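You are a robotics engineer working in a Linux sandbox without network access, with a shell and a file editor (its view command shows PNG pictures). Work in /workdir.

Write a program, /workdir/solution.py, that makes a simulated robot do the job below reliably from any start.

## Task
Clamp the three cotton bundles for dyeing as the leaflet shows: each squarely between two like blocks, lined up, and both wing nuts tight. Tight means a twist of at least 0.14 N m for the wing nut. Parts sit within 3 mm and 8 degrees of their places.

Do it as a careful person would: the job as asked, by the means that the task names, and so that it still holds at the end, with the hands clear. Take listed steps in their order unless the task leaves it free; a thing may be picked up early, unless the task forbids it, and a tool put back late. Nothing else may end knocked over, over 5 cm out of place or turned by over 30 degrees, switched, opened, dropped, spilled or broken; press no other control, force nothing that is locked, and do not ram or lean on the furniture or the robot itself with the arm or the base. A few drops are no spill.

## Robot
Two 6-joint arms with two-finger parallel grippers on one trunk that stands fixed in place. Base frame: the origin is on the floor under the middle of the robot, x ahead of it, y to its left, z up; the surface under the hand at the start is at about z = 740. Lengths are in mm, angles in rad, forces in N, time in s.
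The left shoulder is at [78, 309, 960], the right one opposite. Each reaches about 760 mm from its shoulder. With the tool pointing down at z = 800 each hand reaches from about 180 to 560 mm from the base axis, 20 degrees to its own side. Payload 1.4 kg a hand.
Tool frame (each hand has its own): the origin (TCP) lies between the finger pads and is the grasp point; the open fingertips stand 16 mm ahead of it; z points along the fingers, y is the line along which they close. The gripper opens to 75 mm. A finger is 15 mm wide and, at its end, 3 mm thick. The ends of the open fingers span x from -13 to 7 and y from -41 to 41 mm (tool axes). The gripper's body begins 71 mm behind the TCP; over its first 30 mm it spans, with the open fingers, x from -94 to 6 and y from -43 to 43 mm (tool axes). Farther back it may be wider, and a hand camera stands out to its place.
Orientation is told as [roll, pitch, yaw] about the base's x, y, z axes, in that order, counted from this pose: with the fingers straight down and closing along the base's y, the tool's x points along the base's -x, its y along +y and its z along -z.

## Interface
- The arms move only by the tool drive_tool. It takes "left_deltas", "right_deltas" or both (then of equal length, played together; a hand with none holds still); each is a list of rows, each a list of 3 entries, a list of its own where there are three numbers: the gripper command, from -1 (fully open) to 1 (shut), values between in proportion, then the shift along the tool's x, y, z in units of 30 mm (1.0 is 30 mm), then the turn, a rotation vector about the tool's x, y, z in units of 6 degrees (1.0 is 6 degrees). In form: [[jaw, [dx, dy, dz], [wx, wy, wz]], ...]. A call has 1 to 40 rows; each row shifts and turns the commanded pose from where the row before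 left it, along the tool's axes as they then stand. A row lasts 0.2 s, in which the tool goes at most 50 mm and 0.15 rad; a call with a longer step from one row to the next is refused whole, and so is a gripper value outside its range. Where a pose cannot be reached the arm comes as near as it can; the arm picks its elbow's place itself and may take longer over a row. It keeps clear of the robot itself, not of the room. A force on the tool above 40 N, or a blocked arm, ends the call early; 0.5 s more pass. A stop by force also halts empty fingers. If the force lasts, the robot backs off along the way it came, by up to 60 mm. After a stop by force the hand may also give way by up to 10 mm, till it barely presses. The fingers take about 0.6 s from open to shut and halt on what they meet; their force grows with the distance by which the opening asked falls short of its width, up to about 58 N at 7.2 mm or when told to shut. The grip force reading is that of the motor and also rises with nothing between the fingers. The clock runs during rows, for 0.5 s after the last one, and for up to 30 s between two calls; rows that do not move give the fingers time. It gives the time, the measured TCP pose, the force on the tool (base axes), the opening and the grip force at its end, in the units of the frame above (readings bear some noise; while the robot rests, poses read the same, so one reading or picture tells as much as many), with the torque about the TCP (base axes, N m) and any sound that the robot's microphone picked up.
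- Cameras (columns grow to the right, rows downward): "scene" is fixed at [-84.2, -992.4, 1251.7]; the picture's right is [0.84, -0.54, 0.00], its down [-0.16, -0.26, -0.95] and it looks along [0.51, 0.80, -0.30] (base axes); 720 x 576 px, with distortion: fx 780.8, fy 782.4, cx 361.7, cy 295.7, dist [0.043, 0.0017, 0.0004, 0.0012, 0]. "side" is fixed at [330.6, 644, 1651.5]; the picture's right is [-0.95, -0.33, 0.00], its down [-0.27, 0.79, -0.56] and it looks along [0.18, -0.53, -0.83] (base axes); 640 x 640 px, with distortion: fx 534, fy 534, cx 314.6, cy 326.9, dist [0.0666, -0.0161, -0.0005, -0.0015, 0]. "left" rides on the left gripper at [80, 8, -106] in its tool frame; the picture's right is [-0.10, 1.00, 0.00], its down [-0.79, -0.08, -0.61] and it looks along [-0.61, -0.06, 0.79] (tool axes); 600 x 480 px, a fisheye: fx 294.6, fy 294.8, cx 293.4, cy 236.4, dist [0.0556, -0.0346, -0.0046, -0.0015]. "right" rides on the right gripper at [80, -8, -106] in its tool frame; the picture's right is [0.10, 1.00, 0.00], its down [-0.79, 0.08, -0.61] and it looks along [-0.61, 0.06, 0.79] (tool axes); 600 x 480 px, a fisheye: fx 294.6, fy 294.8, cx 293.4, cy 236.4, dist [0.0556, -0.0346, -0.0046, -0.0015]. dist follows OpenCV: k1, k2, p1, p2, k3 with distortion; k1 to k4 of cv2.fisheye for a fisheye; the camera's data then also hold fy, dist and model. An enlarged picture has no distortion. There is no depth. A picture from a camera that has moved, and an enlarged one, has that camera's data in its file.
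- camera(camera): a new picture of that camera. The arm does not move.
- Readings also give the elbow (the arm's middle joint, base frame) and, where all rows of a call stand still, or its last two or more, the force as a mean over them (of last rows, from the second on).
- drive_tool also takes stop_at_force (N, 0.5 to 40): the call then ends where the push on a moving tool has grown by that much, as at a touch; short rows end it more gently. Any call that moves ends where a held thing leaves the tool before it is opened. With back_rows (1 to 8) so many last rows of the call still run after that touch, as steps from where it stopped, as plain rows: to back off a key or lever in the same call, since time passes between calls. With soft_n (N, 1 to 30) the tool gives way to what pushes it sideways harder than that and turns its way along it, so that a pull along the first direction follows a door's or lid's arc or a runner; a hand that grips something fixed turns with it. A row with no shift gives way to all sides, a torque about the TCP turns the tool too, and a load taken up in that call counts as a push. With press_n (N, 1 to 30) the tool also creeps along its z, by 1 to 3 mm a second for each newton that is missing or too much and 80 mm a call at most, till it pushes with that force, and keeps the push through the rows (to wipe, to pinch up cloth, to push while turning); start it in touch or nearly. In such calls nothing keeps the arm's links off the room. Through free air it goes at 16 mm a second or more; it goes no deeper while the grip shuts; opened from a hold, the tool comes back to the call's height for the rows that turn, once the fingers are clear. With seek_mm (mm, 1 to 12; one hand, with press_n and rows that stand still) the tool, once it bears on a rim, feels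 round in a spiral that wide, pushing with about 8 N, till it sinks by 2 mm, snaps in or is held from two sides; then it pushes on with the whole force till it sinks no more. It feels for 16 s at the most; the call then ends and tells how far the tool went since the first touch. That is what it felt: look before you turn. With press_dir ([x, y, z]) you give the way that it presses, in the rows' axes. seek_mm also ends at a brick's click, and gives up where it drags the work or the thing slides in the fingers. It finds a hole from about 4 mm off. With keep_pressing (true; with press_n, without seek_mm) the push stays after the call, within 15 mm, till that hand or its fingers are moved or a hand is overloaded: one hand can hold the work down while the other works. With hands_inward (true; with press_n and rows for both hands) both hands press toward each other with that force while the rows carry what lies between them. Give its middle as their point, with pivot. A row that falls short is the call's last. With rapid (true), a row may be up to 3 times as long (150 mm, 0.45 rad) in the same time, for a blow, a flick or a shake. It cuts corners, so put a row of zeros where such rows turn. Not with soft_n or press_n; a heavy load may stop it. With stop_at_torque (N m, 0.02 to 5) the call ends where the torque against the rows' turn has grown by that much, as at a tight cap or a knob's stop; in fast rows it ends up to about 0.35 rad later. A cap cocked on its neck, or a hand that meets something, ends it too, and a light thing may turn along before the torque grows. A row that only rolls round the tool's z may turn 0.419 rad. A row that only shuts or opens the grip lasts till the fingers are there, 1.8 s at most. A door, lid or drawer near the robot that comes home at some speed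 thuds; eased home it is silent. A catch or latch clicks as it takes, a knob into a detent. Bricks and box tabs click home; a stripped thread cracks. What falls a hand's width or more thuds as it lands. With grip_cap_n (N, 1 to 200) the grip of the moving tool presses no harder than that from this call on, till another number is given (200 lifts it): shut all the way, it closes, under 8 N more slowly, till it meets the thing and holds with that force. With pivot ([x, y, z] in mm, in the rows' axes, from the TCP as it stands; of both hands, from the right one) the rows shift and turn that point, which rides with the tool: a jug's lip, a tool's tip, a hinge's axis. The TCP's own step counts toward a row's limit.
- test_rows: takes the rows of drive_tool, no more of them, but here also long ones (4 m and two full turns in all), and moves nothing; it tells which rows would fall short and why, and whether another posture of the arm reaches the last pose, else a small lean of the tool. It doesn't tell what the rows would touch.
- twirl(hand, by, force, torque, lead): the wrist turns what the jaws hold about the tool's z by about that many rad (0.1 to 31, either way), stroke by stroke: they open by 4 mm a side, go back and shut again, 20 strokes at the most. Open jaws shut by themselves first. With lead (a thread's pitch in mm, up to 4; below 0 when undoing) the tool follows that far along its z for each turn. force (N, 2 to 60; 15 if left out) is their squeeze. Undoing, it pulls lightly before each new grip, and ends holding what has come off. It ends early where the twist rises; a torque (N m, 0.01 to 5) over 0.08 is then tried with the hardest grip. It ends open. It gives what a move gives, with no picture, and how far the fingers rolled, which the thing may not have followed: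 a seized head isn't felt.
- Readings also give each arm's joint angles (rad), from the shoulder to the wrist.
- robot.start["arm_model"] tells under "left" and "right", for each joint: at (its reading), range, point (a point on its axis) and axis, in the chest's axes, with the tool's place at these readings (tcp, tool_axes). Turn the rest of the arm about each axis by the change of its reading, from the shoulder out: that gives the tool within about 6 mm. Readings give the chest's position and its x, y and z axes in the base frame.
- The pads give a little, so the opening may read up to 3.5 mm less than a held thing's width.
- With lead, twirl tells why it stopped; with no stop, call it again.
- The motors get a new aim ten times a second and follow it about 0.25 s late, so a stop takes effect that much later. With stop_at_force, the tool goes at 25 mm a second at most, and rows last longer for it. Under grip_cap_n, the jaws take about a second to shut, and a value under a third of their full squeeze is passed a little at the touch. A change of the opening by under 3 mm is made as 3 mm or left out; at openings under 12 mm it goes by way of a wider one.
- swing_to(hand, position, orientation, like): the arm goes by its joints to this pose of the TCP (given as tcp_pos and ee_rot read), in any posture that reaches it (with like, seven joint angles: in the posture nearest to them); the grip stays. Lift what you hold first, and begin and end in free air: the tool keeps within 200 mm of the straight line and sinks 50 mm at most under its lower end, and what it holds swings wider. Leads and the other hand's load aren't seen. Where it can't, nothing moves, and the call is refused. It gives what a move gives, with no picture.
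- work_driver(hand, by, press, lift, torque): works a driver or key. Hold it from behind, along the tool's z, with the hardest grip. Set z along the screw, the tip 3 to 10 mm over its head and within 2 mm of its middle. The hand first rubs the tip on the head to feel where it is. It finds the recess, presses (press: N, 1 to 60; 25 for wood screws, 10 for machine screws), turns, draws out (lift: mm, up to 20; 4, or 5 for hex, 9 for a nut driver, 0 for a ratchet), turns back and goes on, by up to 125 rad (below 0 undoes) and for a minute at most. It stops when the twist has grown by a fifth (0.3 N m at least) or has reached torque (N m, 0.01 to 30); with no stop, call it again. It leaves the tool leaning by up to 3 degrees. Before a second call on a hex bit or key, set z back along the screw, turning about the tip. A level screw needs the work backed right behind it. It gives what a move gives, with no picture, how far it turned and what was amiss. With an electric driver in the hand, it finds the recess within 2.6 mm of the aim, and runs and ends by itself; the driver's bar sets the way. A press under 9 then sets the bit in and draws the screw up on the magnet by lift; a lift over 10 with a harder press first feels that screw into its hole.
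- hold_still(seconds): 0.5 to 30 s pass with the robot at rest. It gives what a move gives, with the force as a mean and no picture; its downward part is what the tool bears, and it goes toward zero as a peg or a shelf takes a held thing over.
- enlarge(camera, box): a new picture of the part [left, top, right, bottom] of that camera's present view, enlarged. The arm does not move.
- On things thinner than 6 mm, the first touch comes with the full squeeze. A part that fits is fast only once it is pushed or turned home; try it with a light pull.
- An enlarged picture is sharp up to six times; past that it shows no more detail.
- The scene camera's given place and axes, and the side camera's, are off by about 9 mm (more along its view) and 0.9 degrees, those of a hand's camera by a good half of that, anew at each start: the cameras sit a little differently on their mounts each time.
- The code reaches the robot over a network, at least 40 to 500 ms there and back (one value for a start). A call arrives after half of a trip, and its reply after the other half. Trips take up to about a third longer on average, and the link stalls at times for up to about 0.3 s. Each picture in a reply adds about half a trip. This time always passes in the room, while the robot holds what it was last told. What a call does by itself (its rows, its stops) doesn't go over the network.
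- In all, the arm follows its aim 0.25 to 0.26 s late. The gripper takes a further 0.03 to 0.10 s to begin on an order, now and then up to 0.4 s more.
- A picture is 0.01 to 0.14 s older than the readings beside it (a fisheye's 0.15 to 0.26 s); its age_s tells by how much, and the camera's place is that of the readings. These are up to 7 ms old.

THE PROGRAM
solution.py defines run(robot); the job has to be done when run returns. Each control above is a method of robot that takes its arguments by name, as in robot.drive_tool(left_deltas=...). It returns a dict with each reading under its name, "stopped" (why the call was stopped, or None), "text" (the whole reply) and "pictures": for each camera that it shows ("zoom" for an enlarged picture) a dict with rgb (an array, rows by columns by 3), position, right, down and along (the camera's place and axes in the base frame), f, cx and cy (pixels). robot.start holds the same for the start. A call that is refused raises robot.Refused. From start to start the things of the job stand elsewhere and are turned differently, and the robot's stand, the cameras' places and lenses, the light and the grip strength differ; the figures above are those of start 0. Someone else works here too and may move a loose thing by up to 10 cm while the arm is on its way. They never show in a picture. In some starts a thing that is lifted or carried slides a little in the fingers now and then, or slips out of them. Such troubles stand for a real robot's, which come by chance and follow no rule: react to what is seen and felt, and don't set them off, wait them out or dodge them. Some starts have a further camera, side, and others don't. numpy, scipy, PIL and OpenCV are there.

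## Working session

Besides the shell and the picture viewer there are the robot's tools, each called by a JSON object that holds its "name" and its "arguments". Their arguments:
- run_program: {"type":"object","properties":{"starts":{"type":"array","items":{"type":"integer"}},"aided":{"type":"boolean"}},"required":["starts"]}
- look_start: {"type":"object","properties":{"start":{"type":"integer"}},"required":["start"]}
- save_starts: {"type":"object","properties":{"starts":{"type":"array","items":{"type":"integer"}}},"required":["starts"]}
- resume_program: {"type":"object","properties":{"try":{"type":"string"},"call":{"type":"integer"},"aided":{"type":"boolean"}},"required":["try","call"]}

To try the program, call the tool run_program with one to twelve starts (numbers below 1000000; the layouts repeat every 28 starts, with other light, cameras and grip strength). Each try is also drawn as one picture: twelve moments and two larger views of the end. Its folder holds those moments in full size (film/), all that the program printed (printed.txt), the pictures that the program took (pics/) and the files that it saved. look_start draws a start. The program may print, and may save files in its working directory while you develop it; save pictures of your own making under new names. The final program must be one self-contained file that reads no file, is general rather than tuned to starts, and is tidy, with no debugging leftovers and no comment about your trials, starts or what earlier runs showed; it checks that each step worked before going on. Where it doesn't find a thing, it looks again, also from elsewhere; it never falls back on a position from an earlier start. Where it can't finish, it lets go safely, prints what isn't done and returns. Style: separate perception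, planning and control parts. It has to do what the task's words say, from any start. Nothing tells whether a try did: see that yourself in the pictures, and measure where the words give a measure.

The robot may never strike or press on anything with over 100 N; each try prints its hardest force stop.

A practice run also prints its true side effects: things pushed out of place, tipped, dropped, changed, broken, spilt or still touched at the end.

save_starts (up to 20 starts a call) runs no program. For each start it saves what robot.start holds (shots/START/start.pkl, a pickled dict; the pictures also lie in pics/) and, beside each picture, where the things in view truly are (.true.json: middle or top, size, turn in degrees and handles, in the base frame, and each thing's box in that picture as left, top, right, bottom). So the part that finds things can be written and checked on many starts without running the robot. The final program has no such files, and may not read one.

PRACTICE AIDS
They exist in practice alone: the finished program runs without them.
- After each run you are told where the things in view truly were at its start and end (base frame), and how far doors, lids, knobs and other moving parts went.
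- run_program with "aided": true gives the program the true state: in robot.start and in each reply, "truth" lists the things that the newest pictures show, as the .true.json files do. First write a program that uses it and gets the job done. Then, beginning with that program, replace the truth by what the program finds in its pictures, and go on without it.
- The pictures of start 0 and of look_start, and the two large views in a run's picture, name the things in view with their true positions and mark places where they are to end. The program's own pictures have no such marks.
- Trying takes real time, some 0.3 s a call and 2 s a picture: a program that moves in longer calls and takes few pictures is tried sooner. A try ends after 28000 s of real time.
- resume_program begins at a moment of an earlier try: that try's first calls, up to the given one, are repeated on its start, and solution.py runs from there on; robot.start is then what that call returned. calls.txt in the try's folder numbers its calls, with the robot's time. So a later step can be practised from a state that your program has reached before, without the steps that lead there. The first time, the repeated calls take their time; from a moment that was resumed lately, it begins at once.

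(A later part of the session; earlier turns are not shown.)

```bash
cd /workdir/dev; cat p7_job.py
```

```text
# ======================================================================================
# The job
# ======================================================================================

# Poses for looking over the table: azimuth to the arm's own side, radius, height, pitch.
LOOKOUTS = [(-22, 340, 930, 15), (-22, 460, 910, 15), (15, 400, 930, 15), (-45, 400, 900, 15),
            (0, 270, 900, 8), (35, 330, 900, 15), (0, 500, 880, 22)]
TRIES = 10
JUST_SET = spread(1.5, 1.5, 2.5, 2.5)
JOGGED = spread(0.7, 0.1, 0.05, 0.3)
STACKED = spread(1.5, 0.25, 0.3, 2.5)
SEATED = spread(0.35, 0.2, 0.2, 0.2)
DRAGGED = spread(4, 0.1, 0.05, 1.8)
FIRST_TURNS = [(60 * DEG, 0.5), (50 * DEG, 3), (70 * DEG, 1)]      # angle, and how far the nut is pressed on
MOST_STROKES = 30
ARM_STIFFNESS = 4.6                      # N to a millimetre of bending that the readings do not show
TIGHT, AMPLY_TIGHT = 0.14, 0.26          # N m


class Unfinished(Exception):
    """The job cannot be brought to its end."""


@dataclass
class Slot:
    """A place on the base, and the part that has been brought there."""
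    label: str
    shape: Shape
    place: np.ndarray
    tolerance: float = 2.0               # how far off the part may lie; it widens with each attempt
    lead: float = 0.0                    # how far beyond the place it is laid, as seen from the arm
    part: Part = None
    attempts: int = 0
    tight: bool = False

    @property
    def is_pocket(self):
        return self.place[2, 3] < BOARD_TOP


def leaflet_slots():
    """The places in the order in which the leaflet fills them."""
    def blocks(label, z, **limits):
        return [Slot(f'{label} {shape.name} block', shape, shift(*POCKETS[shape.name], z), **limits)
                for shape in BLOCKS]

    bundles = [Slot(f'bundle on the {name} block', BUNDLE, shift(x, 0, POCKET_FLOOR + 16), tolerance=1.15)
               for name, (x, _) in POCKETS.items()]
    bar = Slot('bar', BAR, shift(z=POCKET_FLOOR + 52))
    nuts = [Slot(f'wing nut by the {name} blocks', NUT, shift(x, 0, BAR_TOP))
            for name, x in zip(('round', 'triangle'), STUDS)]
    # The bar may carry the upper blocks along by the play of its holes, toward the arm that turns the nuts.
    upper = blocks('upper', POCKET_FLOOR + 36, tolerance=0.9, lead=0.7)
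    return blocks('lower', POCKET_FLOOR) + bundles + upper + [bar] + nuts


class Job:
    def __init__(self, robot):
        self.scene = Scene(robot)
        self.base = self.scene.base
        self.planner = Planner(self.scene)
        self.hands = {arm: Hand(robot, self.planner, arm) for arm in self.scene.arms}
        self.slots = leaflet_slots()
        self.taken_from = None

    def hand_for(self, arm):
        """This arm's hand, once the other one is out of its way."""
        for other, hand in self.hands.items():
            if other is not arm and not hand.parked():
                hand.park()
        return self.hands[arm]

    # ---------------------------------------------------------------- looking

    def look_from(self, arm, azimuth, radius, z, pitch):
        hand = self.hand_for(arm)
        azimuth *= DEG * arm.side
        hand.set_opening(WIDEST_OPENING)
        hand.travel(tool_pose(arm.point(azimuth, radius, z), azimuth, pitch * DEG))
        if not arm.calibrated:
            self.scene.calibrate_camera(arm)
        self.scene.scan(arm)

    def search(self):
        """Look from one place after another until every part is found."""
        for lookout, arm in itertools.product(LOOKOUTS, self.scene.arms):
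            if not self.scene.missing():
                return
            self.look_from(arm, *lookout)

    def survey(self):
        for arm in self.scene.arms:
            self.scene.calibrate_camera(arm)
            self.scene.scan(arm)
        for arm, lookout in itertools.product(self.scene.arms, LOOKOUTS[:3]):
            self.look_from(arm, *lookout)
        self.search()
        for arm in self.scene.arms:
            arm.errors.loosen(0.2 * ARM_ERRORS)
        return True

    def inspect(self, arm, part):
        """Measure a part that the hand stands over."""
        (part if part.holder is None else self.base).local.loosen(NUDGED)
        seen = part in self.scene.scan(arm)
        if part.found and (part.holder is not None or part.shape is NUT):
            seen = self.scene.measure_closely(arm, part)
        if not seen:
            part.put(None, part.pose, ON_TABLE)
            part.found = False
            raise Trouble(f'the {part.shape.name} is not where it was')

    def check_hold(self, arm, part):
        """Measure how the part sits in the fingers."""
        if not self.scene.measure_closely(arm, part):
            part.local.loosen(2 * part.play())
            if not self.scene.measure(self.scene.wide_view(arm), part):
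                raise Trouble(f'the {part.shape.name} is not seen in the hand')

    # ---------------------------------------------------------------- taking and setting down

    def stand_over(self, hand, part, grasp):
        """Bring the tool by sight to above a pose that is given in the part's frame; gives that pose."""
        planned = part.pose
        tool = planned @ grasp
        for _ in range(3):
            hand.travel(shift(z=LOOK_HEIGHT) @ tool)
            self.inspect(hand.arm, part)
            aimed, tool = tool, part.shape.turned_like(part.pose, planned) @ grasp
            change = twist_between(aimed, tool)
            if length(change[:3]) > 30 or length(change[3:]) > 0.3:
                break
            if length(change[:3]) < 2.5:
                return tool
        raise Trouble(f'the {part.shape.name} has moved')

    def take(self, part, move):
        hand, grip = self.hand_for(move.arm), GRIPS[part.shape.name]
        self.planner.failed_grasps.append(part.pose @ move.grasp)
        hand.set_opening(grip.opening)
        tool = self.stand_over(hand, part, move.grasp)
        if self.planner.clearance(gripper_shape(grip.opening), tool, part) < 0.5:
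            raise Trouble(f'no room to take the {part.shape.name}')
        hand.drive([tool], speed=SLOW)
        if abs(hand.close(grip.force) - grip.width + 1) > 5:
            raise Trouble(f'the fingers missed the {part.shape.name}')
        self.planner.failed_grasps.pop()
        if part.holder is None:
            self.taken_from = flat_on_table(part.pose)
        part.put(hand.arm, part.pose, spread(1.5, 0.5, 1.5, 2))
        if part.shape is BAR:
            part.local.reset(squared_in_jaws(part.local.value), 0.6 * part.play())
        hand.rise(LOOK_HEIGHT)

    def let_go(self, hand, part, holder):
        part.put(holder, part.pose, JUST_SET)
        hand.open(GRIPS[part.shape.name].release)
        hand.rise(LOOK_HEIGHT)

    def set_down(self, part, goal):
        """Set a held part on the table."""
        hand = self.hands[part.holder]
        goal = self.planner.best_turn(hand.arm, part, goal, inverse(part.local.value))[1]
        hand.travel(shift(z=LOOK_HEIGHT) @ goal @ inverse(part.local.value))
        self.scene.scan(hand.arm)
        self.check_hold(hand.arm, part)
        hand.touch_down(goal @ inverse(part.local.value))
        self.let_go(hand, part, None)
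        part.put(None, flat_on_table(part.pose), NUDGED)

    def draw_in(self, part, arm, tools):
        """Set the shut fingers on the part or behind it, and draw it along."""
        hand, planned = self.hand_for(arm), part.position
        hand.set_opening(GRIPS[part.shape.name].opening)
        self.stand_over(hand, part, inverse(part.pose) @ tools[0])
        tools = [shift(*part.position - planned) @ tool for tool in tools]
        hand.close(20)
        tips = apply(tools[0], SHUT_TIPS)
        draw = hand.hook if tips[:, 2].min() < part.position[2] + part.shape.height / 2 else hand.drag
        step = apply(draw(tools), SHUT_TIPS).mean(0) - tips.mean(0)
        part.put(None, shift(*step[:2]) @ part.pose, spread(8, 0.3, 0.3, 10))
        hand.rise(LOOK_HEIGHT)
        hand.open(WIDEST_OPENING)
        self.inspect(arm, part)

    def bring(self, part, receiver, final_goal=None, kept_free=()):
        """Bring a part to where the receiving arm can take it, or a step nearer to that."""
        if move := self.planner.relay(part, receiver, final_goal, kept_free):
            self.take(part, move)
            self.set_down(part, move.goal)
        elif way := self.planner.drag(part, receiver):
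            self.draw_in(part, *way)
        else:
            raise Trouble(f'no way to move the {part.shape.name}')

    # ---------------------------------------------------------------- the base

    def slide_base(self, path):
        move = self.planner.stud_grasp(path)
        if move is None:
            raise Trouble('no stud is within reach')
        hand = self.hand_for(move.arm)
        hand.set_opening(40)
        hand.drive([self.stand_over(hand, self.base, move.grasp)], speed=SLOW)
        if not 2 < hand.close(STUD_GRIP.force) < 9:
            raise Trouble('the fingers missed the stud')
        hand.drive([place @ move.grasp for place in path], speed=SLOW)
        self.base.put(None, path[-1], spread(8, 0.3, 0.3, 8))
        hand.open(40)
        hand.rise(LOOK_HEIGHT + 20)
        self.inspect(hand.arm, self.base)

    def position_base(self, leeway=0):
        """One step toward having the base where an arm reaches all of it; tells whether it is there."""
        if not self.base.found:
            raise Trouble('the base is not found')
        if self.planner.stretch(self.planner.builder(self.base.pose), self.base.pose)[0] <= leeway:
            return True
        path, in_way = self.planner.base_move()
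        if in_way:
            self.bring(in_way[0], self.planner.builder(path[-1]), kept_free=[(BASE, place) for place in path])
        elif path:
            self.slide_base(path)
        return path is None

    # ---------------------------------------------------------------- stacking

    def sight(self, arm, part):
        """Measure both the held part and the base."""
        self.base.local.loosen(JOGGED)
        part.local.loosen(0.3 * IN_FINGERS)
        if part.shape is NUT:
            self.scene.measure_clamp(arm)
            return self.scene.measure_stud(arm, part)
        seen = any(other is self.base or other.settled for other in self.scene.scan(arm))
        self.check_hold(arm, part)
        return seen

    def line_up(self, hand, part, place, within, rounds=5):
        """Bring the held part by sight to a place in the base's frame."""
        for _ in range(rounds):
            hand.travel(self.base.pose @ place @ inverse(part.local.value))
            if not self.sight(hand.arm, part) and within > 2:
                self.base.found = False
                raise Trouble('the base is not where it was')
            miss = twist_between(self.base.pose @ place, part.pose)
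            log('  line_up', _fmt(miss))
            if length(miss[:2]) < within and 20 * abs(miss[5]) < within:
                return

    def aim(self, slot):
        """Where in the base's frame the slot's part is to be laid."""
        azimuth = self.planner.builder(self.base.pose).polar(self.base.position)[0]
        return shift(*slot.lead * heading(azimuth - yaw_of(self.base.pose))) @ slot.place

    def insert(self, part, slot):
        hand = self.hands[part.holder]
        goal = self.planner.best_turn(hand.arm, part, self.base.pose @ self.aim(slot), inverse(part.local.value))[1]
        place = inverse(self.base.pose) @ goal
        self.line_up(hand, part, shift(z=35) @ place, 6)
        if slot.is_pocket:
            self.line_up(hand, part, shift(z=10) @ place, 0.5)
            hand.drive([self.base.pose @ shift(z=-0.5) @ place @ inverse(part.local.value)], speed=CREEP)
        else:
            self.line_up(hand, part, shift(z=16) @ place, 2)
            self.line_up(hand, part, shift(z=1.5) @ place, 0.6 * slot.tolerance, rounds=8)
        log('  down', _fmt(twist_between(self.base.pose @ place, part.pose)))
        self.let_go(hand, part, self.base)
        if not slot.is_pocket:
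            part.local.reset(level_pose(*part.local.value[:2, 3], place[2, 3], yaw_of(part.local.value)), STACKED)
        self.inspect(hand.arm, part)

    def watch(self, hand, stands, bar):
        """Measure the bar and the base from each stand; gives where its holes are from the studs' tips."""
        self.base.local.loosen(0.5 * JOGGED)
        bar.local.loosen(0.3 * bar.play())
        if isinstance(bar.holder, Arm):
            bar.holder.drift.loosen(0.5 * DRIFT)
        seen = False
        for stand in sorted(stands, key=lambda stand: length((stand - hand.arm.pose)[:3, 3])):
            if length((stand - hand.arm.pose)[:3, 3]) > 15:
                hand.travel(stand)
            seen |= self.scene.measure_ends(hand.arm, bar)
        if not seen:
            raise Trouble('the bar is not seen over the base')
        holes = apply(inverse(self.base.pose) @ bar.pose, [(x, 0, 0) for x in STUDS])
        misses = holes[np.argsort(holes[:, 0])] - [(x, 0, STUD_TOP) for x in STUDS]
        log('  watch', misses[0], misses[1], _err(self, bar)[-45:])
        return misses

    def fit_bar(self, bar, slot):
        hand = self.hands[bar.holder]
        goal = self.planner.best_turn(hand.arm, bar, self.base.pose @ slot.place, inverse(bar.local.value))[1]
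        turned = pose((inverse(self.base.pose) @ goal)[:3, :3])

        def over_studs(first, second):
            """The tool's pose at which the holes are so high over the studs' tips."""
            lean = shift(z=STUD_TOP + (first + second) / 2) @ turn(y=(first - second) / (STUDS[1] - STUDS[0]))
            return self.base.pose @ lean @ turned @ inverse(bar.local.value)

        def engage(end, *heights):
            hand.drive([over_studs(*heights)], speed=CREEP)
            for width in (3.0, 4.5, None):
                if watch()[end, 2] < -2.8:
                    return True
                if width:
                    hand.stir(over_studs(*heights), width)
            return False

        hand.travel(over_studs(22, 28))
        watcher = next(other for other in self.hands.values() if other is not hand)
        watcher.set_opening(WIDEST_OPENING)
        stands = self.planner.watch_poses(watcher.arm, hand.arm, over_studs(8, 8))
        watch = functools.partial(self.watch, watcher, stands, bar)
        for _ in range(4):
            watch()
            for _ in range(3):
                hand.travel(over_studs(4, 10))
                if np.abs((watch() - [(0, 0, 4), (0, 0, 10)]) * (1, 1, 0.5)).max() < 1.0:
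                    break
            if engage(0, -5, 3) and engage(1, -7, -5):
                hand.drive([over_studs(-12, -12)], speed=CREEP)
                if watch()[:, 2].max() < -8:
                    break
            hand.rise(30, CREEP)
        else:
            raise Trouble('the bar does not go over the studs')
        hand.drive([over_studs(*[slot.place[2, 3] - STUD_TOP - 0.5] * 2)], speed=CREEP)
        self.let_go(hand, bar, self.base)
        watch()

    def sits(self, part, slot):
        if part.shape is NUT:
            return part.holder is self.base
        miss = twist_between(slot.shape.turned_like(self.aim(slot), part.local.value), part.local.value)
        log('  sits', slot.label, _fmt(miss))
        allowed = min(slot.tolerance + 0.2 * (slot.attempts - 1), 2.4)
        level = abs(miss[2]) < 2.5 and length(miss[3:5]) < 3.5 * DEG
        return level and length(miss[:2]) < allowed and abs(miss[5]) < 4 * DEG

    def fill(self, slot):
        """One step toward having a part in the slot; tells whether it is there."""
        if not self.position_base(leeway=12 if slot.shape is not NUT else math.inf):
            return False
        used = [other.part for other in self.slots if other is not slot]
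        parts = [part for part in self.scene.standing(*used) if part.shape is slot.shape]
        parts = [part for part in parts if part.holder is self.base] or parts
        if not parts:
            raise Trouble(f'no {slot.shape.name} is found')
        goal = self.base.pose @ slot.place
        moves = [(self.planner.direct(part, goal), part) for part in parts]
        moves = [(move, part) for move, part in moves if move]
        if not moves:
            part = min(parts, key=lambda part: min(arm.polar(part.position)[1] for arm in self.scene.arms))
            self.bring(part, self.planner.builder(self.base.pose), goal)
            return False
        move, part = min(moves, key=lambda option: option[0].cost)
        self.take(part, move)
        self.check_hold(move.arm, part)
        slot.attempts += 1
        {BAR: self.fit_bar, NUT: self.start_nut}.get(part.shape, self.insert)(part, slot)
        if not self.sits(part, slot):
            return False
        slot.part, part.settled = part, part.shape is not NUT
        if slot.is_pocket or part.shape is BAR:
            part.local.reset(slot.shape.turned_like(slot.place, part.local.value), SEATED)
        return True

    # ---------------------------------------------------------------- the nuts

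    def height_on_base(self, part):
        return apply(inverse(self.base.pose), part.position)[2]

    def is_on_stud(self, hand, nut):
        """Whether the pressed nut has sunk over the stud's tip, allowing for the give of the arm."""
        give = max(0.0, hand.reply[hand.arm.name + '_force'][2]) / ARM_STIFFNESS
        self.base.local.loosen(DRAGGED)
        self.sight(hand.arm, nut)
        log('  pressed', _abs(shift(z=-STUD_TOP) @ inverse(self.base.pose) @ nut.pose), 'give %.1f' % give)
        return self.height_on_base(nut) + give < STUD_TOP - 2

    def start_nut(self, nut, slot):
        """Set the held nut on its stud and give it its first half turn."""
        hand, tip = self.hands[nut.holder], shift(slot.place[0, 3], 0, STUD_TOP)
        for _ in range(4):
            room = self.planner.stroke_room(hand.arm, self.base.pose @ tip @ inverse(nut.local.value))
            place = tip @ turn(z=2 * STROKE_END - room)
            self.line_up(hand, nut, shift(z=30) @ place, 6)
            self.line_up(hand, nut, shift(z=12) @ place, 0.6)
            with contextlib.suppress(Trouble):
                hand.drive([self.base.pose @ shift(z=-2.5) @ place @ inverse(nut.local.value)], speed=CREEP)
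            turned = sum(hand.screw(nut.position, angle, advance)[0] for angle, advance in FIRST_TURNS)
            if self.is_on_stud(hand, nut):
                break
            # The nut stays pressed while it is turned back, so that one which is wedged cannot swing the clamp round.
            hand.screw(nut.position, -turned, 0)
            hand.rise(25, CREEP)
            self.base.local.loosen(2 * DRAGGED)
        else:
            raise Trouble('the nut does not go on the stud')
        on_base = inverse(self.base.pose) @ nut.pose
        self.let_go(hand, nut, self.base)
        nut.local.reset(level_pose(tip[0, 3], 0, on_base[2, 3], yaw_of(on_base)), spread(0.2, 1.5, 0.5, 4))

    def follow_nut(self, arm, nut):
        """Measure a nut on its stud, and the clamp, which may have been dragged or turned."""
        nut.local.loosen(spread(0, 0.2, 0, 6))
        self.base.local.loosen(DRAGGED)
        if not self.scene.measure_stud(arm, nut):
            self.base.local.loosen(4 * DRAGGED)
            if not (self.scene.measure_clamp(arm) and self.scene.measure_stud(arm, nut)):
                raise Trouble('the nut is not seen on its stud')
        log('  nut', _abs(nut.local.value), 'base', _abs(self.base.pose))

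    def grip_nut(self, hand, nut, grasp):
        """Open the fingers, turn them back round the nut, and grip it for a new stroke.

        Looking from both ends of the stroke tells how the hand's axis leans from the stud's.
        """
        arm, grip = hand.arm, GRIPS['nut']
        hand.open(grip.release)
        self.follow_nut(arm, nut)
        hand.drive(self.planner.sweep(arm, arm.pose, self.planner.stroke_start(arm, nut.pose, grasp)))
        self.follow_nut(arm, nut)
        hand.drive([NUT.turned_like(nut.pose, arm.pose @ inverse(grasp)) @ grasp], speed=CREEP)
        if abs(hand.close(grip.force) - grip.width + 1) > 3:
            raise Trouble('the fingers missed the wings')

    def turn_nut(self, hand, nut, home, torques):
        """One stroke, in smaller steps the nearer the nut is to tight; tells whether it came tight.

        The loose clamp slips on the table at about 0.25 N m, so a nut that turns the clamp along is tight too.
        A hand that keeps pulling one way rocks the clamp till the stacks creep, so the stroke draws toward home.
        """
        clamp_yaw, step = yaw_of(self.base.pose), math.pi
        hub, aim = apply(inverse(hand.arm.pose), nut.position), nut.position[:2]
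        homeward = unit(home - aim) * min(1.2 * length(home - aim), 3.0)
        while (room := self.planner.stroke_room(hand.arm, hand.arm.pose)) > 3 * DEG:
            bearing = torques[-1] - np.median(torques) > 0.07
            if self.height_on_base(nut) < BAR_TOP + 2 or step < math.pi:
                step = 3 * DEG if bearing else 12 * DEG
            angle, axis = min(step, room), apply(hand.arm.pose, hub)
            aim = aim + homeward * angle / math.pi
            advance = THREAD_PITCH * angle / (2 * math.pi) + 0.25 * bearing
            turned, torque = hand.screw(axis, angle, advance, aim - axis[:2])
            if abs(hand.arm.opening - GRIPS['nut'].width) > 4:
                raise Trouble('the wings slipped out of the fingers')
            nut.local.value = nut.local.value @ level_pose(0, 0, -THREAD_PITCH * turned / (2 * math.pi), -turned)
            torques.append(torque)
            held_up = turned < angle - 4 * DEG
            if torque > 0.11 or held_up:
                self.follow_nut(hand.arm, nut)
                twist = torque - np.median(torques)
                log('  twist %.2f' % twist, 'along %.1f' % (wrap(clamp_yaw - yaw_of(self.base.pose)) / DEG))
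                if self.height_on_base(nut) < BAR_TOP + 3 and (
                        twist > AMPLY_TIGHT or torque > TIGHT and wrap(clamp_yaw - yaw_of(self.base.pose)) > 2.5 * DEG):
                    return True
                if held_up and step < math.pi:
                    raise Trouble('the hand is held up')
                step = min(step, 12 * DEG) if held_up else step
        return False

    def tighten(self, slot):
        """Screw the nut down stroke by stroke until it is tight."""
        nut, move = slot.part, self.planner.turning(slot.part)
        if move is None:
            raise Trouble('the nut is out of reach')
        hand, torques = self.hand_for(move.arm), [0.03]
        hand.set_opening(GRIPS['nut'].release)
        hand.travel(shift(z=30) @ self.planner.stroke_start(hand.arm, nut.pose, move.grasp))
        self.follow_nut(hand.arm, nut)
        home = nut.position[:2]
        for _ in range(MOST_STROKES):
            self.grip_nut(hand, nut, move.grasp)
            if self.turn_nut(hand, nut, home, torques):
                hand.open(GRIPS['nut'].release)
                hand.rise(LOOK_HEIGHT)
                slot.tight = True
                return True
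        raise Trouble('the nut does not come tight')

    # ---------------------------------------------------------------- the whole

    def empty_hands(self):
        """Put back what the hands hold, and note what they have lost."""
        for arm, hand in self.hands.items():
            for part in self.scene.parts:
                if part.holder is arm and abs(arm.opening - GRIPS[part.shape.name].width) < 6:
                    self.set_down(part, self.taken_from)
                elif part.holder is arm:
                    part.put(None, flat_on_table(part.pose), ON_TABLE)
                    part.found = False
            if hand.jaw > 0.99:
                hand.open(min(WIDEST_OPENING, arm.opening + 14))

    def recover(self, afresh):
        """Empty the hands, and find what is missing, or else everything afresh."""
        self.empty_hands()
        if afresh:
            self.scene.forget()
        for arm, hand in self.hands.items():
            if arm.pose[2, 3] < TABLE_Z + 130 and self.scene.missing():
                hand.rise(TABLE_Z + 140 - arm.pose[2, 3], FAST)
                self.scene.scan(arm)
        self.search()

    def persist(self, step, *arguments):
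        """Repeat a step until it tells that it is done."""
        trouble = None
        for count in range(TRIES):
            try:
                if trouble:
                    self.recover(afresh=count in (4, 7))
                trouble = None
                if step(*arguments):
                    return
            except Trouble as error:
                trouble = error
        raise Unfinished(trouble or 'a step did not work out')

    def stand_back(self):
        with contextlib.suppress(Trouble):
            self.empty_hands()
        for hand in self.hands.values():
            with contextlib.suppress(Trouble):
                hand.park()

    def run(self):
        try:
            self.persist(self.survey)
            self.persist(self.position_base)
            for slot in self.slots:
                self.persist(self.fill, slot)
            for slot in self.slots[-2:]:
                self.persist(self.tighten, slot)
        except Unfinished as reason:
            print(f'Stopped: {reason}.')
        self.stand_back()
        undone = [f'the {slot.label} is not in place' for slot in self.slots if slot.part is None]
        undone += [f'the {slot.label} is not tight' for slot in self.slots[-2:] if not slot.tight]
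        if undone:
            print('Not done: ' + '; '.join(undone) + '.')
        else:
            print('The three bundles are clamped and both wing nuts are tight.')


def run(robot):
    Job(robot).run()
```

```bash
cd /workdir/dev; cat p2_vision.py p4_scene.py
```

```text
# ======================================================================================
# Perception: fitting shapes to pictures
# ======================================================================================

def ramp(value, low, high):
    return np.clip((value - low) / (high - low), 0, 1)


def colour_share(rgb, name):
    """How much each pixel looks like the named kind of part, or like the table (0 to 1)."""
    r, g, b = np.moveaxis(rgb, -1, 0)
    top = rgb.max(-1) + 8
    if name == 'table':
        return ramp((np.minimum(g, b) - r) / top, 0.08, 0.20) * ramp((b - g) / top, 0.36, 0.24)
    if name == 'round':
        return ramp((r - g) / top, 0.15, 0.45) * ramp((g - b) / (np.abs(r - b) + 8), 0.22, 0.12)
    if name == 'square':
        return ramp((np.minimum(r, g) - b) / top, 0.28, 0.42) * ramp((r - g) / top, 0.32, 0.22)
    if name == 'triangle':
        return ramp((b - np.maximum(r, g)) / top, 0.16, 0.34)
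    if name == 'bundle':
        return ramp((top - 8 - rgb.min(-1)) / top, 0.22, 0.10) * ramp(top, 70, 110)
    if name == 'bar':
        return ramp((r - g) / top, 0.03, 0.18) * ramp((g - b) / (np.abs(r - b) + 4), 0.03, 0.13)
    if name == 'finger':
        return ramp(top, 75, 45)
    if name == 'base':
        return ramp((r - g) / top, -0.14, -0.04) * ramp(top, 50, 80)
    return 1 - colour_share(rgb, 'table')


def sample(image, uv):
    uv = np.ascontiguousarray(uv, np.float32)
    return cv2.remap(image, uv[..., 0], uv[..., 1], cv2.INTER_LINEAR, borderMode=cv2.BORDER_REPLICATE)


class View:
    """A picture with its lens.  Whatever stands in `screens` hides the things behind it."""

    def __init__(self, picture):
        self.rgb = np.asarray(picture['rgb'], np.float32)
        self.focal = np.array([picture['f'], picture.get('fy', picture['f'])])
        self.centre = np.array([picture['cx'], picture['cy']])
        self.fisheye = picture['dist'] if picture.get('model') == 'fisheye' else None
        self.size = np.array(self.rgb.shape[1::-1])
        axes = np.column_stack([picture['right'], picture['down'], picture['along']])
        self.pose = pose(Rotation.from_matrix(axes).as_matrix(), picture['position'])
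        self.screens = []                # (shape, pose in the camera's frame, margin)
        self.depth_error = 0.0           # of a distance told from a thing's size, as a share of it
        self._shares = {}

    def _fisheye_radius(self, angle):
        return angle * np.polyval([*self.fisheye[::-1], 1.0], angle * angle)

    def pixels(self, points):
        """Pixels of points given in the camera's frame."""
        if self.fisheye is None:
            return points[..., :2] / np.maximum(points[..., 2:], 1e-3) * self.focal + self.centre
        radius = np.hypot(points[..., 0], points[..., 1]) + 1e-9
        angle = np.minimum(np.arctan2(radius, points[..., 2]), 1.25)
        return points[..., :2] * (self._fisheye_radius(angle) / radius)[..., None] * self.focal + self.centre

    def rays(self, uv):
        flat = (np.asarray(uv, float) - self.centre) / self.focal
        if self.fisheye is None:
            return unit(np.concatenate([flat, np.ones_like(flat[..., :1])], -1))
        angles = np.linspace(0, 1.25, 200)
        angle = np.interp(np.linalg.norm(flat, axis=-1), self._fisheye_radius(angles), angles)
        return np.concatenate([unit(flat) * np.sin(angle)[..., None], np.cos(angle)[..., None]], -1)

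    def on_level(self, uv, z):
        """Where in the room the pixels' lines of sight come down to the height z."""
        rays = self.rays(uv) @ self.pose[:3, :3].T
        return self.pose[:3, 3] + rays * ((z - self.pose[2, 3]) / np.minimum(rays[..., 2:], -1e-3))

    def scale(self, point):
        """Pixels to a millimetre at a point in the camera's frame."""
        return self.focal[0] / length(point)

    def shows(self, points, border=4):
        """Which of the points in the camera's frame lie in the picture and are not hidden."""
        uv = self.pixels(points)
        seen = ((uv >= border) & (uv < self.size - border)).all(1) & (unit(points)[:, 2] > 0.5)
        for shape, place, margin in self.screens:
            back = inverse(place)
            seen &= ~shape.hides(back[:3, 3], apply(back, points), margin)
        return seen

    def share(self, name):
        if name not in self._shares:
            self._shares[name] = colour_share(cv2.GaussianBlur(self.rgb, (0, 0), 0.8), name)
        return self._shares[name]


@dataclass
class Edges:
    """The edge points of a shape that a view shows; normals point outward on the outline."""
    points: np.ndarray
    uv: np.ndarray
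    normals: np.ndarray
    outline: np.ndarray
    half_widths: np.ndarray              # in pixels, where a point is the middle of a rod
    shown: float                         # their share of all the edges that face the camera


def project_edges(view, shape, place):
    rows = shape.edges(inverse(place)[:3, 3])
    seen = view.shows(apply(place, rows[:, :3]))
    points, tangents, outward, radii = np.split(rows[seen], (3, 6, 9), axis=1)
    in_camera = apply(place, points)
    uv = view.pixels(in_camera)
    along = unit(view.pixels(apply(place, points + 0.1 * tangents)) - uv)
    normals = along[:, ::-1] * (1, -1)
    side = ((view.pixels(apply(place, points + 0.1 * outward)) - uv) * normals).sum(1)
    normals[side < 0] *= -1
    sideways = unit(np.cross(in_camera, tangents @ place[:3, :3].T))
    half_widths = np.abs(((view.pixels(in_camera + radii * sideways) - uv) * normals).sum(1))
    return Edges(points, uv, normals, outward.any(1), half_widths, float(seen.mean()))


def colour_slope(view, uv, normals, offsets):
    """The colour along each normal at evenly spaced offsets, and its rate of change."""
    line = uv[:, None] + normals[:, None] * offsets[:, None]
    along = (normals[:, ::-1] * (1, -1))[:, None]
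    profile = sum(sample(view.rgb, line + k * along) for k in (-1.2, 0, 1.2)) / 3
    step = offsets[1] - offsets[0]
    return profile, gaussian_filter1d(profile, 0.8 / step, axis=1, order=1) / step


def edge_strength(view, uv, normals, offsets):
    profile, slope = colour_slope(view, uv, normals, offsets)
    return np.linalg.norm(slope, axis=2) * np.sqrt(150 / (profile.max(2) + 25))


def rod_strength(view, uv, normals, half_widths, offsets):
    """How well a grey strip of the given width on a coloured ground fits at each offset."""
    def colour_at(across):
        line = uv[:, None] + normals[:, None] * (offsets + across[:, None])[..., None]
        along = (normals[:, ::-1] * (1, -1))[:, None]
        rgb = sum(sample(view.rgb, line + k * along) for k in (-1.5, 0, 1.5)) / 3
        return (rgb - rgb.mean(2, keepdims=True)) / (rgb.mean(2, keepdims=True) + 60)

    gap = 0.8 + 0.15 * half_widths
    steps = []
    for side in (-1, 1):
        inner, outer = (np.linalg.norm(colour_at(side * (0.93 * half_widths + k * gap)), axis=2) for k in (-1, 1))
        steps.append(np.maximum(outer - inner, 0))
    return gaussian_filter1d(150 * np.sqrt(steps[0] * steps[1]), 1.5, axis=1)


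def find_edges(view, shape, edges, reach):
    """The offset along its normal to the picture's edge for each edge point, and its weight."""
    offsets = np.arange(-reach - 2, reach + 2.01, 0.5)
    strength = edge_strength(view, edges.uv, edges.normals, offsets)
    rods = edges.half_widths > 0
    if rods.any():
        strength[rods] = rod_strength(view, edges.uv[rods], edges.normals[rods], edges.half_widths[rods], offsets)
    peaks = (strength >= np.roll(strength, 1, 1)) & (strength > np.roll(strength, -1, 1))
    peaks &= np.abs(offsets) <= reach
    merit = np.minimum(strength, 12 + 0.25 * strength) * peaks
    if edges.outline.any():
        line = edges.uv[:, None] + edges.normals[:, None] * offsets[:, None]
        inner, outer = (sample(view.share(shape.name), line + k * edges.normals[:, None]) for k in (-2.5, 2.5))
        merit *= np.where(edges.outline[:, None], 0.3 + np.clip(inner - outer, -0.25, 0.7), 1)
    best = np.argmax(merit * np.exp(-(offsets / reach) ** 2), axis=1).clip(1, len(offsets) - 2)
    rows = np.arange(len(best))
    a, b, c = (strength[rows, best + k] for k in (-1, 0, 1))
    fine = np.clip(0.5 * (a - c) / np.minimum(a - 2 * b + c, -1e-6), -1, 1)
    return offsets[best] + 0.5 * fine, ramp(merit[rows, best], 1.5, 8)


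@dataclass
class Fit:
    """A shape's pose in a camera's frame, and what the picture says of a small twist from there."""
    place: np.ndarray
    support: float                       # the share of its edge points that lie on an edge
    shown: float
    information: np.ndarray
    pull: np.ndarray                     # the information times the twist that the picture asks for

    def blur(self, covariance):
        """Allow for a further error of the fit."""
        damping = np.linalg.inv(np.eye(6) + self.information @ covariance)
        self.information, self.pull = damping @ self.information, damping @ self.pull


def edge_jacobian(view, edges, place):
    """The edge points' pixels, and how they move with a twist and with a swelling of the outline."""
    uv = view.pixels(apply(place, edges.points))
    slopes = np.stack([((view.pixels(apply(place, edges.points + 0.05 * axis)) - uv) * edges.normals).sum(1)
                       for axis in np.eye(3)], 1) / 0.05
    return uv, np.c_[slopes, np.cross(edges.points, slopes), edges.outline]


def shared_error(view, edges, place, grain):
    """The covariance of the error that blur and glare give to a fit, however many points it has."""
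    middle = edges.points.mean(0)
    sight = middle - inverse(place)[:3, 3]
    angle = 2.5 * grain / np.ptp(edges.uv, axis=0).max()
    covariance = np.diag([(0.7 * grain / view.scale(sight)) ** 2] * 3 + [angle ** 2] * 3)
    covariance[:3, :3] += np.outer(sight, sight) * (angle ** 2 + view.depth_error ** 2)
    return adjoint(shift(*middle)) @ covariance @ adjoint(shift(*middle)).T


def refine(view, shape, place, anchor, doubt, reach):
    """Fit the shape's edges to the picture's; `doubt` is the covariance about `anchor`, in its axes."""
    prior = np.linalg.inv(doubt)
    for reach in [*np.geomspace(reach, 2.5, 2 + int(2.5 * math.log(reach / 2.5))), 2.0]:
        edges = project_edges(view, shape, place)
        if len(edges.uv) < 12:
            return Fit(place, 0.0, edges.shown, np.zeros((6, 6)), np.zeros(6))
        grain = 0.3 + 0.08 * view.scale(apply(place, edges.points).mean(0))
        offsets, weights = find_edges(view, shape, edges, reach)
        targets = edges.uv + offsets[:, None] * edges.normals
        swelling = 0.0
        for scale in (0.6 * reach, 0.35 * reach, 0.3 * reach):
            uv, jacobian = edge_jacobian(view, edges, place)
            misses = ((targets - uv) * edges.normals).sum(1)
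            trust = weights / (1 + ((misses - swelling * edges.outline) / max(scale, grain)) ** 2)
            weighted = jacobian * trust[:, None] / (4 * grain ** 2)
            full, pull = weighted.T @ jacobian, weighted.T @ misses
            stiffness = full[6, 6] + 1 / grain ** 2
            information = full[:6, :6] - np.outer(full[6, :6], full[6, :6]) / stiffness
            reduced = pull[:6] - full[6, :6] * pull[6] / stiffness
            step = np.linalg.solve(information + prior, reduced + prior @ twist_between(place, anchor))
            swelling = (pull[6] - full[6, :6] @ step) / stiffness
            place = place @ twist_pose(step)
    close = np.exp(-((misses - swelling * edges.outline) / (0.5 + 2 * grain)) ** 2)
    fit = Fit(place, float(np.mean(weights * close)), edges.shown, information, reduced - information @ step)
    fit.blur(shared_error(view, edges, place, grain))
    return fit


def slide_to_match(view, shape, place, reach):
    """Slide the shape across the picture by up to `reach` pixels; gives the best score and pose."""
    edges = project_edges(view, shape, place)
    if len(edges.uv) < 12:
        return -1.0, place
    some = np.flatnonzero(edges.half_widths == 0)[::max(1, len(edges.uv) // 110)]
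    uv, normals, outline = edges.uv[some], edges.normals[some], edges.outline[some]
    step = max(1.0, reach / 20)
    grid = np.arange(-reach, reach + 0.01, step)
    slides = np.stack(np.meshgrid(grid, grid), -1).reshape(-1, 2)
    at = uv[:, None] + slides
    gap = (1.0 + step) * normals[:, None]
    across = np.linalg.norm(sample(view.rgb, at + gap) - sample(view.rgb, at - gap), axis=2)
    gap = gap[..., ::-1] * (1, -1)
    along = np.linalg.norm(sample(view.rgb, at + gap) - sample(view.rgb, at - gap), axis=2)
    score = ramp(across - along, 4, 40).mean(0)
    if outline.any():
        at, gap = at[outline], (2.0 + step) * normals[outline, None]
        share = view.share(shape.name)
        score += (sample(share, at - gap) - sample(share, at + gap)).mean(0)
    score *= 1 - 0.1 * (slides ** 2).sum(1) / reach ** 2
    best = int(np.argmax(score))
    middle = uv.mean(0)
    before, after = view.rays([middle, middle + slides[best]])
    distance = length(apply(place, edges.points).mean(0))
    return float(score[best]), shift(*(after - before) * distance) @ place


def match(view, shape, expected, doubt):
    """The best fit of the shape about its expected pose in the camera's frame."""
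    scale = view.scale(expected[:3, 3])
    slide = np.clip(3.5 * scale * math.sqrt(np.linalg.eigvalsh(doubt[:3, :3])[-1]), 5, 130)
    yaw_range = min(2.5 * math.sqrt(doubt[5, 5]), shape.symmetry / 2)
    count = int(yaw_range / max(5 / (scale * shape.radius), 0.05 if shape.radius > 60 else 0.2) + 0.5)
    slid = [slide_to_match(view, shape, expected @ turn(z=yaw), slide)
            for yaw in np.linspace(-yaw_range, yaw_range, 2 * count + 3)[1:-1]]
    turning = math.sqrt(np.trace(doubt[3:5, 3:5]) + min(doubt[5, 5], 0.05 ** 2))
    reach = np.clip(scale * shape.radius * 2 * turning + slide / 15, 4, 20)
    starts = [place for _, place in sorted(slid, key=lambda s: -s[0])[:3]]
    fits = [refine(view, shape, start, expected, 4 * doubt, reach) for start in starts]
    if max(fit.support for fit in fits) < 0.85:
        # With a long reach, two edges that lie side by side may both be drawn to the stronger one.
        fits += [refine(view, shape, start, expected, 4 * doubt, 3.0) for start in (starts[0], expected)]
    return max(fits, key=lambda fit: fit.support)


def colour_match(view, shape, place):
    """How far the shape's upper face, or else all that lies inside its outline, has the shape's colour."""
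    points = shape.solids[0].points
    middle, matches = points.mean(0), []
    for inside in (points[points[:, 2] > points[:, 2].max() - 0.1] * (0.8, 0.8, 1), middle + 0.8 * (points - middle)):
        inside = apply(place, inside)
        inside = inside[view.shows(inside)]
        if shape.coloured and len(inside):
            matches.append(float(sample(view.share(shape.name), view.pixels(inside)[None]).mean()))
    return max(matches, default=1.0)


def patches(view, shape):
    """Poses in the room for the patches that have the shape's colour and size and lie on the table."""
< truncated lines 295-316 >
...which the shape best covers its own colour, even where that runs on into other things."""
    def plane(xs, ys, z):
        return np.stack(np.meshgrid(xs, ys, z), -1)[:, :, 0]

    ground = plane(np.arange(150, 760, 5), np.arange(-760, 760, 5), TABLE_Z + 12)
    points = apply(inverse(view.pose), ground)
    contrast = sample(view.share(shape.name) - view.share('table'), view.pixels(points))
    contrast *= view.shows(points.reshape(-1, 3)).reshape(contrast.shape)
    steps = math.ceil(shape.radius / 5) + 4
    near, options = 5 * np.arange(-steps, steps + 1), []
    for yaw in np.arange(0, min(shape.symmetry, math.pi), 10 / shape.radius):
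        distance = shape.solids[0].distance(apply(turn(z=-yaw), plane(near, near, 6)))
        inside, about = distance < 0, np.abs(distance - 13) < 7
        scores = cv2.filter2D(contrast, -1, inside / inside.sum() - about / about.sum(), borderType=cv2.BORDER_CONSTANT)
        options.append((scores.max(), level_pose(*ground.reshape(-1, 3)[scores.argmax(), :2], TABLE_Z, yaw)))
    score, place = max(options, key=lambda option: option[0])
    return [place] if score > (0.9 if shape.radius > 60 else 1.15) else []


# ======================================================================================
# Perception: looking with the hands' cameras
# ======================================================================================

GOOD_SUPPORT = 0.5
FISHEYE_SIZE = np.array([600, 480])


def flat_on_table(place):
    return level_pose(*place[:2, 3], TABLE_Z, yaw_of(place))


class Scene:
    """All that is known of the arms, the table and the parts, and the ways to learn more."""

    def __init__(self, robot):
        self.robot = robot
        self.estimate = Estimate()
        self.arms = [Arm(name, self.estimate, robot.start) for name in ('left', 'right')]
        kinds = BLOCKS * 2 + [BUNDLE] * 3 + [BAR, BASE] + [NUT] * 2
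        self.parts = [Part(shape, self.estimate) for shape in kinds]
        self.base, self.bar = (self.parts[kinds.index(shape)] for shape in (BASE, BAR))
        self.table_outline = np.zeros((0, 2), np.float32)
        self.table_depth = 0.0

    def standing(self, *but):
        """The parts whose places are known and that no hand holds."""
        holders = (None, self.base) if self.base.found else (None,)
        return [part for part in self.parts if part.found and part.holder in holders and part not in but]

    def room_on_table(self, point):
        """How far a point lies inside the table's edge, and short of the leaflet that stands behind the parts."""
        inside = cv2.pointPolygonTest(self.table_outline, (float(point[0]), float(point[1])), True)
        return min(inside, self.table_depth - point[0])

    # ---------------------------------------------------------------- pictures

    def _view(self, arm, reply):
        view = View(next(iter(reply['pictures'].values())))
        view.arm = arm
        return view

    def wide_view(self, arm):
        return self._view(arm, self.robot.camera(camera=arm.name))

    def close_view(self, arm, points, border):
        """An enlarged picture that holds the points in the room, with so many pixels about them."""
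        uv = arm.fisheye.pixels(apply(inverse(arm.pose @ arm.camera_in_tool().value), points))
        half = np.clip(np.ptp(uv, axis=0).max() / 2 + border, 50, 160)
        middle = np.clip((uv.min(0) + uv.max(0)) / 2, half, FISHEYE_SIZE - half)
        box = [int(side) for side in (*(middle - half), *(middle + half))]
        return self._view(arm, self.robot.enlarge(camera=arm.name, box=box))

    def _stage(self, view, part=None):
        """Give the view its present best pose, and as screens all that may hide the part."""
        tool = inverse(view.arm.camera_in_tool().value)
        view.pose = view.arm.pose @ inverse(tool)
        view.screens = [(finger_shape(round(view.arm.opening)), tool, 1.5), (PALM, tool, 2.0)]
        view.screens += [(gripper_shape(round(arm.opening)), inverse(view.pose) @ arm.pose, 3.0)
                         for arm in self.arms if arm is not view.arm]
        for other in self.parts:
            if part is not None and other.found and other is not part:
                margin = 1.5 if other.position[2] > part.position[2] + 3 else -0.5
                if part is self.base and other.settled and other.local.value[2, 3] < BOARD_TOP:
                    margin = 4.0
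                view.screens.append((other.shape, inverse(view.pose) @ other.pose, margin))

    def _in_camera(self, view, part):
        if part.holder is view.arm:
            return view.arm.camera_in_tool().inverse() @ part.local.uncertain()
        return (view.arm.uncertain() @ view.arm.camera_in_tool()).inverse() @ part.uncertain()

    # ---------------------------------------------------------------- measuring

    def calibrate_camera(self, arm):
        """Learn from the open fingers where the camera sits on the hand."""
        view = self._view(arm, self.robot.enlarge(camera=arm.name, box=[170, 120, 430, 380]))
        expected = arm.camera_in_tool().inverse()
        view.screens = [(PALM, expected.value, 8.0)]
        fingers, doubt = finger_shape(WIDEST_OPENING), self.estimate.doubt(expected)
        fit = max((match(view, fingers, shift(z=depth) @ expected.value, doubt)
                   for depth in (0, -5, 5, -10, 10, -15, 15)), key=lambda fit: fit.support)
        arm.calibrated = fit.support > 0.7
        if arm.calibrated:
            self.estimate.absorb(expected, fit)

    def shown(self, view, part):
        """The share of the part's edges that the view should show."""
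        self._stage(view, part)
        return project_edges(view, part.shape, inverse(view.pose) @ part.pose).shown

    def _fit(self, view, part, known=np.zeros((6, 6))):
        self._stage(view, part)
        expected = self._in_camera(view, part)
        doubt = np.linalg.inv(np.linalg.inv(self.estimate.doubt(expected)) + known)
        fit = match(view, part.shape, expected.value, doubt)
        if fit.shown < 0.12 and part.shape.radius < 60:
            fit.support = 0.0
        elif colour_match(view, part.shape, fit.place) < 0.35:
            fit.support -= 0.22          # glare can wash a colour out, so very clear edges still count
        return fit

    def measure(self, view, part):
        """Look for the part about where it is thought to be, and learn from it if it is there."""
        fit = self._fit(view, part)
        if fit.support < GOOD_SUPPORT:
            return False
        if self.estimate.weigh(self._in_camera(view, part), fit)[2] > 4.5:
            moved = self.base if part.settled else part
            moved.local.loosen(2 * moved.play())
            fit = max(self._fit(view, part), fit, key=lambda fit: fit.support)
        self.estimate.absorb(self._in_camera(view, part), fit)
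        return True

    def _adopt(self, view, part, place):
        """Give the part the place of a patch, if its shape fits there."""
        before, fits, guesses = part.pose, [], [place]
        laden = any(other.holder is part for other in self.parts)
        if part is self.base:
            guesses.append(place @ turn(z=math.pi))
        if laden:
            guesses = [max(guesses, key=lambda guess: guess[:3, 0] @ before[:3, 0])]
        for guess in guesses:
            part.put(None, guess, ON_TABLE)
            sight = unit(apply(inverse(guess), view.pose[:3, 3]))
            known = np.diag([0, 0, 0, 0, 0, (3 * DEG) ** -2 if part.shape.radius > 60 else 0.0])
            known[:3, :3] = (np.eye(3) - np.outer(sight, sight)) / 4 ** 2
            fits.append(self._fit(view, part, known))
        fit = max(fits, key=lambda fit: fit.support)
        if fit.support < (0.6 if part.shape in (BASE, NUT) else 0.75) or fit.shown < (0.4 if laden else 0.7):
            part.put(None, before, ON_TABLE)
            return False
        part.put(None, flat_on_table(view.pose @ fit.place), ON_TABLE)
        self.estimate.absorb(self._in_camera(view, part), fit)
        part.found = True
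        self.table_depth = max(self.table_depth, apply(part.pose, part.shape.corners)[:, 0].max() + 25)
        return True

    def _taken(self, view, point):
        """Whether a known part stands at this point of the table or hides it."""
        for other in self.standing() + [part for part in self.parts if isinstance(part.holder, Arm)]:
            back = inverse(other.pose)
            if other.shape.hides(apply(back, view.pose[:3, 3]), apply(back, [point + (0, 0, 10)]), 7.0)[0]:
                return True
        return False

    def missing(self, *shapes):
        return [part for part in self.parts if not part.found and (part.shape in shapes or not shapes)]

    def _guesses(self, view, shape):
        """Places in the room at which the view may show a missing part of this shape."""
        if self.missing(shape):
            self._stage(view)
            yield from list(patches(view, shape))[:6]
        if self.missing(shape) and shape is not NUT:
            self._stage(view, self.missing(shape)[0])
            yield from best_cover(view, shape)

    def discover(self, view):
        """Search a wide view for the parts whose places are not known."""
        for shape in BLOCKS + [BUNDLE, BASE, BAR, NUT]:
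            for place in self._guesses(view, shape):
                self._stage(view)
                point = place[:3, 3]
                clear = view.shows(apply(inverse(view.pose), [point]))[0] and not self._taken(view, point)
                if self.missing(shape) and clear and length(point - view.pose[:3, 3]) < 560:
                    part = min(self.missing(shape), key=lambda part: length(part.position - point))
                    closer = self.close_view(view.arm, [point + (0, 0, 10)], 50) if shape is NUT else view
                    self._adopt(closer, part, place)

    def _note_table(self, view):
        self._stage(view)
        mask = cv2.erode((view.share('table') > 0.7).astype(np.uint8), np.ones((7, 7)))
        _, labels, stats, _ = cv2.connectedComponentsWithStats(mask)
        large = np.isin(labels, np.flatnonzero(stats[1:, cv2.CC_STAT_AREA] > 3000) + 1)
        ground = view.on_level(np.argwhere(large)[::7, ::-1], TABLE_Z)
        ground = ground[np.linalg.norm(ground - view.pose[:3, 3], axis=1) < 410, :2].astype(np.float32)
        if len(ground):
            self.table_outline = cv2.convexHull(np.vstack([self.table_outline, ground]))[:, 0]

    def measure_closely(self, arm, part):
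        """Measure the part, and the settled ones under it, in one enlarged picture."""
        under = [other for other in self.standing(part)
                 if other.settled and length((other.position - part.position)[:2]) < 20]
        view = self.close_view(arm, np.vstack([apply(each.pose, each.shape.corners) for each in [part] + under]), 14)
        for other in under:
            if self.shown(view, other) > 0.2:
                self.measure(view, other)
        return self.measure(view, part)

    def measure_ends(self, arm, bar):
        """Measure the base and the bar over it, in an enlarged picture of each end; tells whether the bar was seen."""
        box = np.array([(x, y, z) for x in (-30, 30) for y, z in ((-36, 0), (36, 0), (0, 130))])
        eye, seen = apply(arm.pose, arm.lens[:3, 3]), False
        for x in sorted(STUDS, key=lambda x: length(apply(self.base.pose, (x, 0, 0)) - eye)):
            view = self.close_view(arm, apply(self.base.pose, box + (x, 0, 0)), 6)
            view.depth_error = 0.02
            self.measure(view, self.base)
            seen |= self.measure(view, bar)
        return seen

    def measure_clamp(self, arm):
        """Measure the base and the bar on it in a wide view."""
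        view = self.wide_view(arm)
        return any([self.measure(view, part) for part in (self.bar, self.base)])

    def measure_stud(self, arm, nut):
        """Measure a nut, and the bar and the stud under it, in one enlarged picture."""
        x = math.copysign(STUDS[1], apply(inverse(self.base.pose), nut.position)[0])
        about = apply(self.base.pose, [(x + a, b, BAR_TOP) for a in (-22, 22) for b in (-22, 22)])
        view = self.close_view(arm, np.vstack([about, apply(nut.pose, NUT.corners)]), 4)
        bar_seen, _, nut_seen = (self.measure(view, part) for part in (self.bar, self.base, nut))
        return bar_seen and nut_seen

    def _soundest_first(self, view, parts):
        """The parts in the order in which to measure them.

        While the camera's pose is in doubt, a part that has been moved, or whose twin is taken for it,
        would mislead the estimate; so those go first that lie off their places as most others do.
        """
        if all(np.trace(self.estimate.doubt(self._in_camera(view, part))[:3, :3]) > 7 ** 2 for part in parts):
            fits = {part: self._fit(view, part) for part in parts}
            offsets = {part: unit(fit.place[:3, 3]) - unit(self._in_camera(view, part).value[:3, 3])
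                       for part, fit in fits.items() if fit.support > GOOD_SUPPORT}
            common = np.median([np.zeros(3), *offsets.values()], axis=0)
            return sorted(parts, key=lambda part: length(offsets.get(part, 1.0) - common))
        return sorted(parts, key=lambda part: length(part.position - view.arm.pose[:3, 3]) - part.shape.radius)

    def scan(self, arm):
        """Take a wide view: follow up the standing parts, note which are gone, find missing ones.

        Gives the parts that were seen.
        """
        def distance(part):
            return length(part.position - view.pose[:3, 3])

        view = self.wide_view(arm)
        shown = {part: self.shown(view, part) for part in self.standing() if part.holder is None or part.settled}
        in_view = [part for part in shown if shown[part] > (0.12 if part is self.base else 0.3)
                   and distance(part) < (260 if part.shape is NUT else 480)]
        seen = []
        for part in self._soundest_first(view, in_view):
            if self.measure(view, part):
                seen.append(part)
            elif shown[part] > 0.75 and distance(part) < 380 and part.shape is not NUT and not part.settled:
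                part.found = False
        unknown = self.missing()
        self.discover(view)
        seen += [part for part in unknown if part.found]
        if len(seen) > 1:
            self._note_table(view)
        return seen

    def forget(self):
        """Doubt what has been learnt of the arms, and where things stand on the table."""
        for arm in self.arms:
            arm.errors.loosen(0.5 * ARM_ERRORS)
        for part in self.standing():
            if part.holder is None and not any(other.holder is part for other in self.parts):
                part.put(None, part.pose, ON_TABLE)
                part.found = False
        self.base.local.loosen(5 * NUDGED)
```

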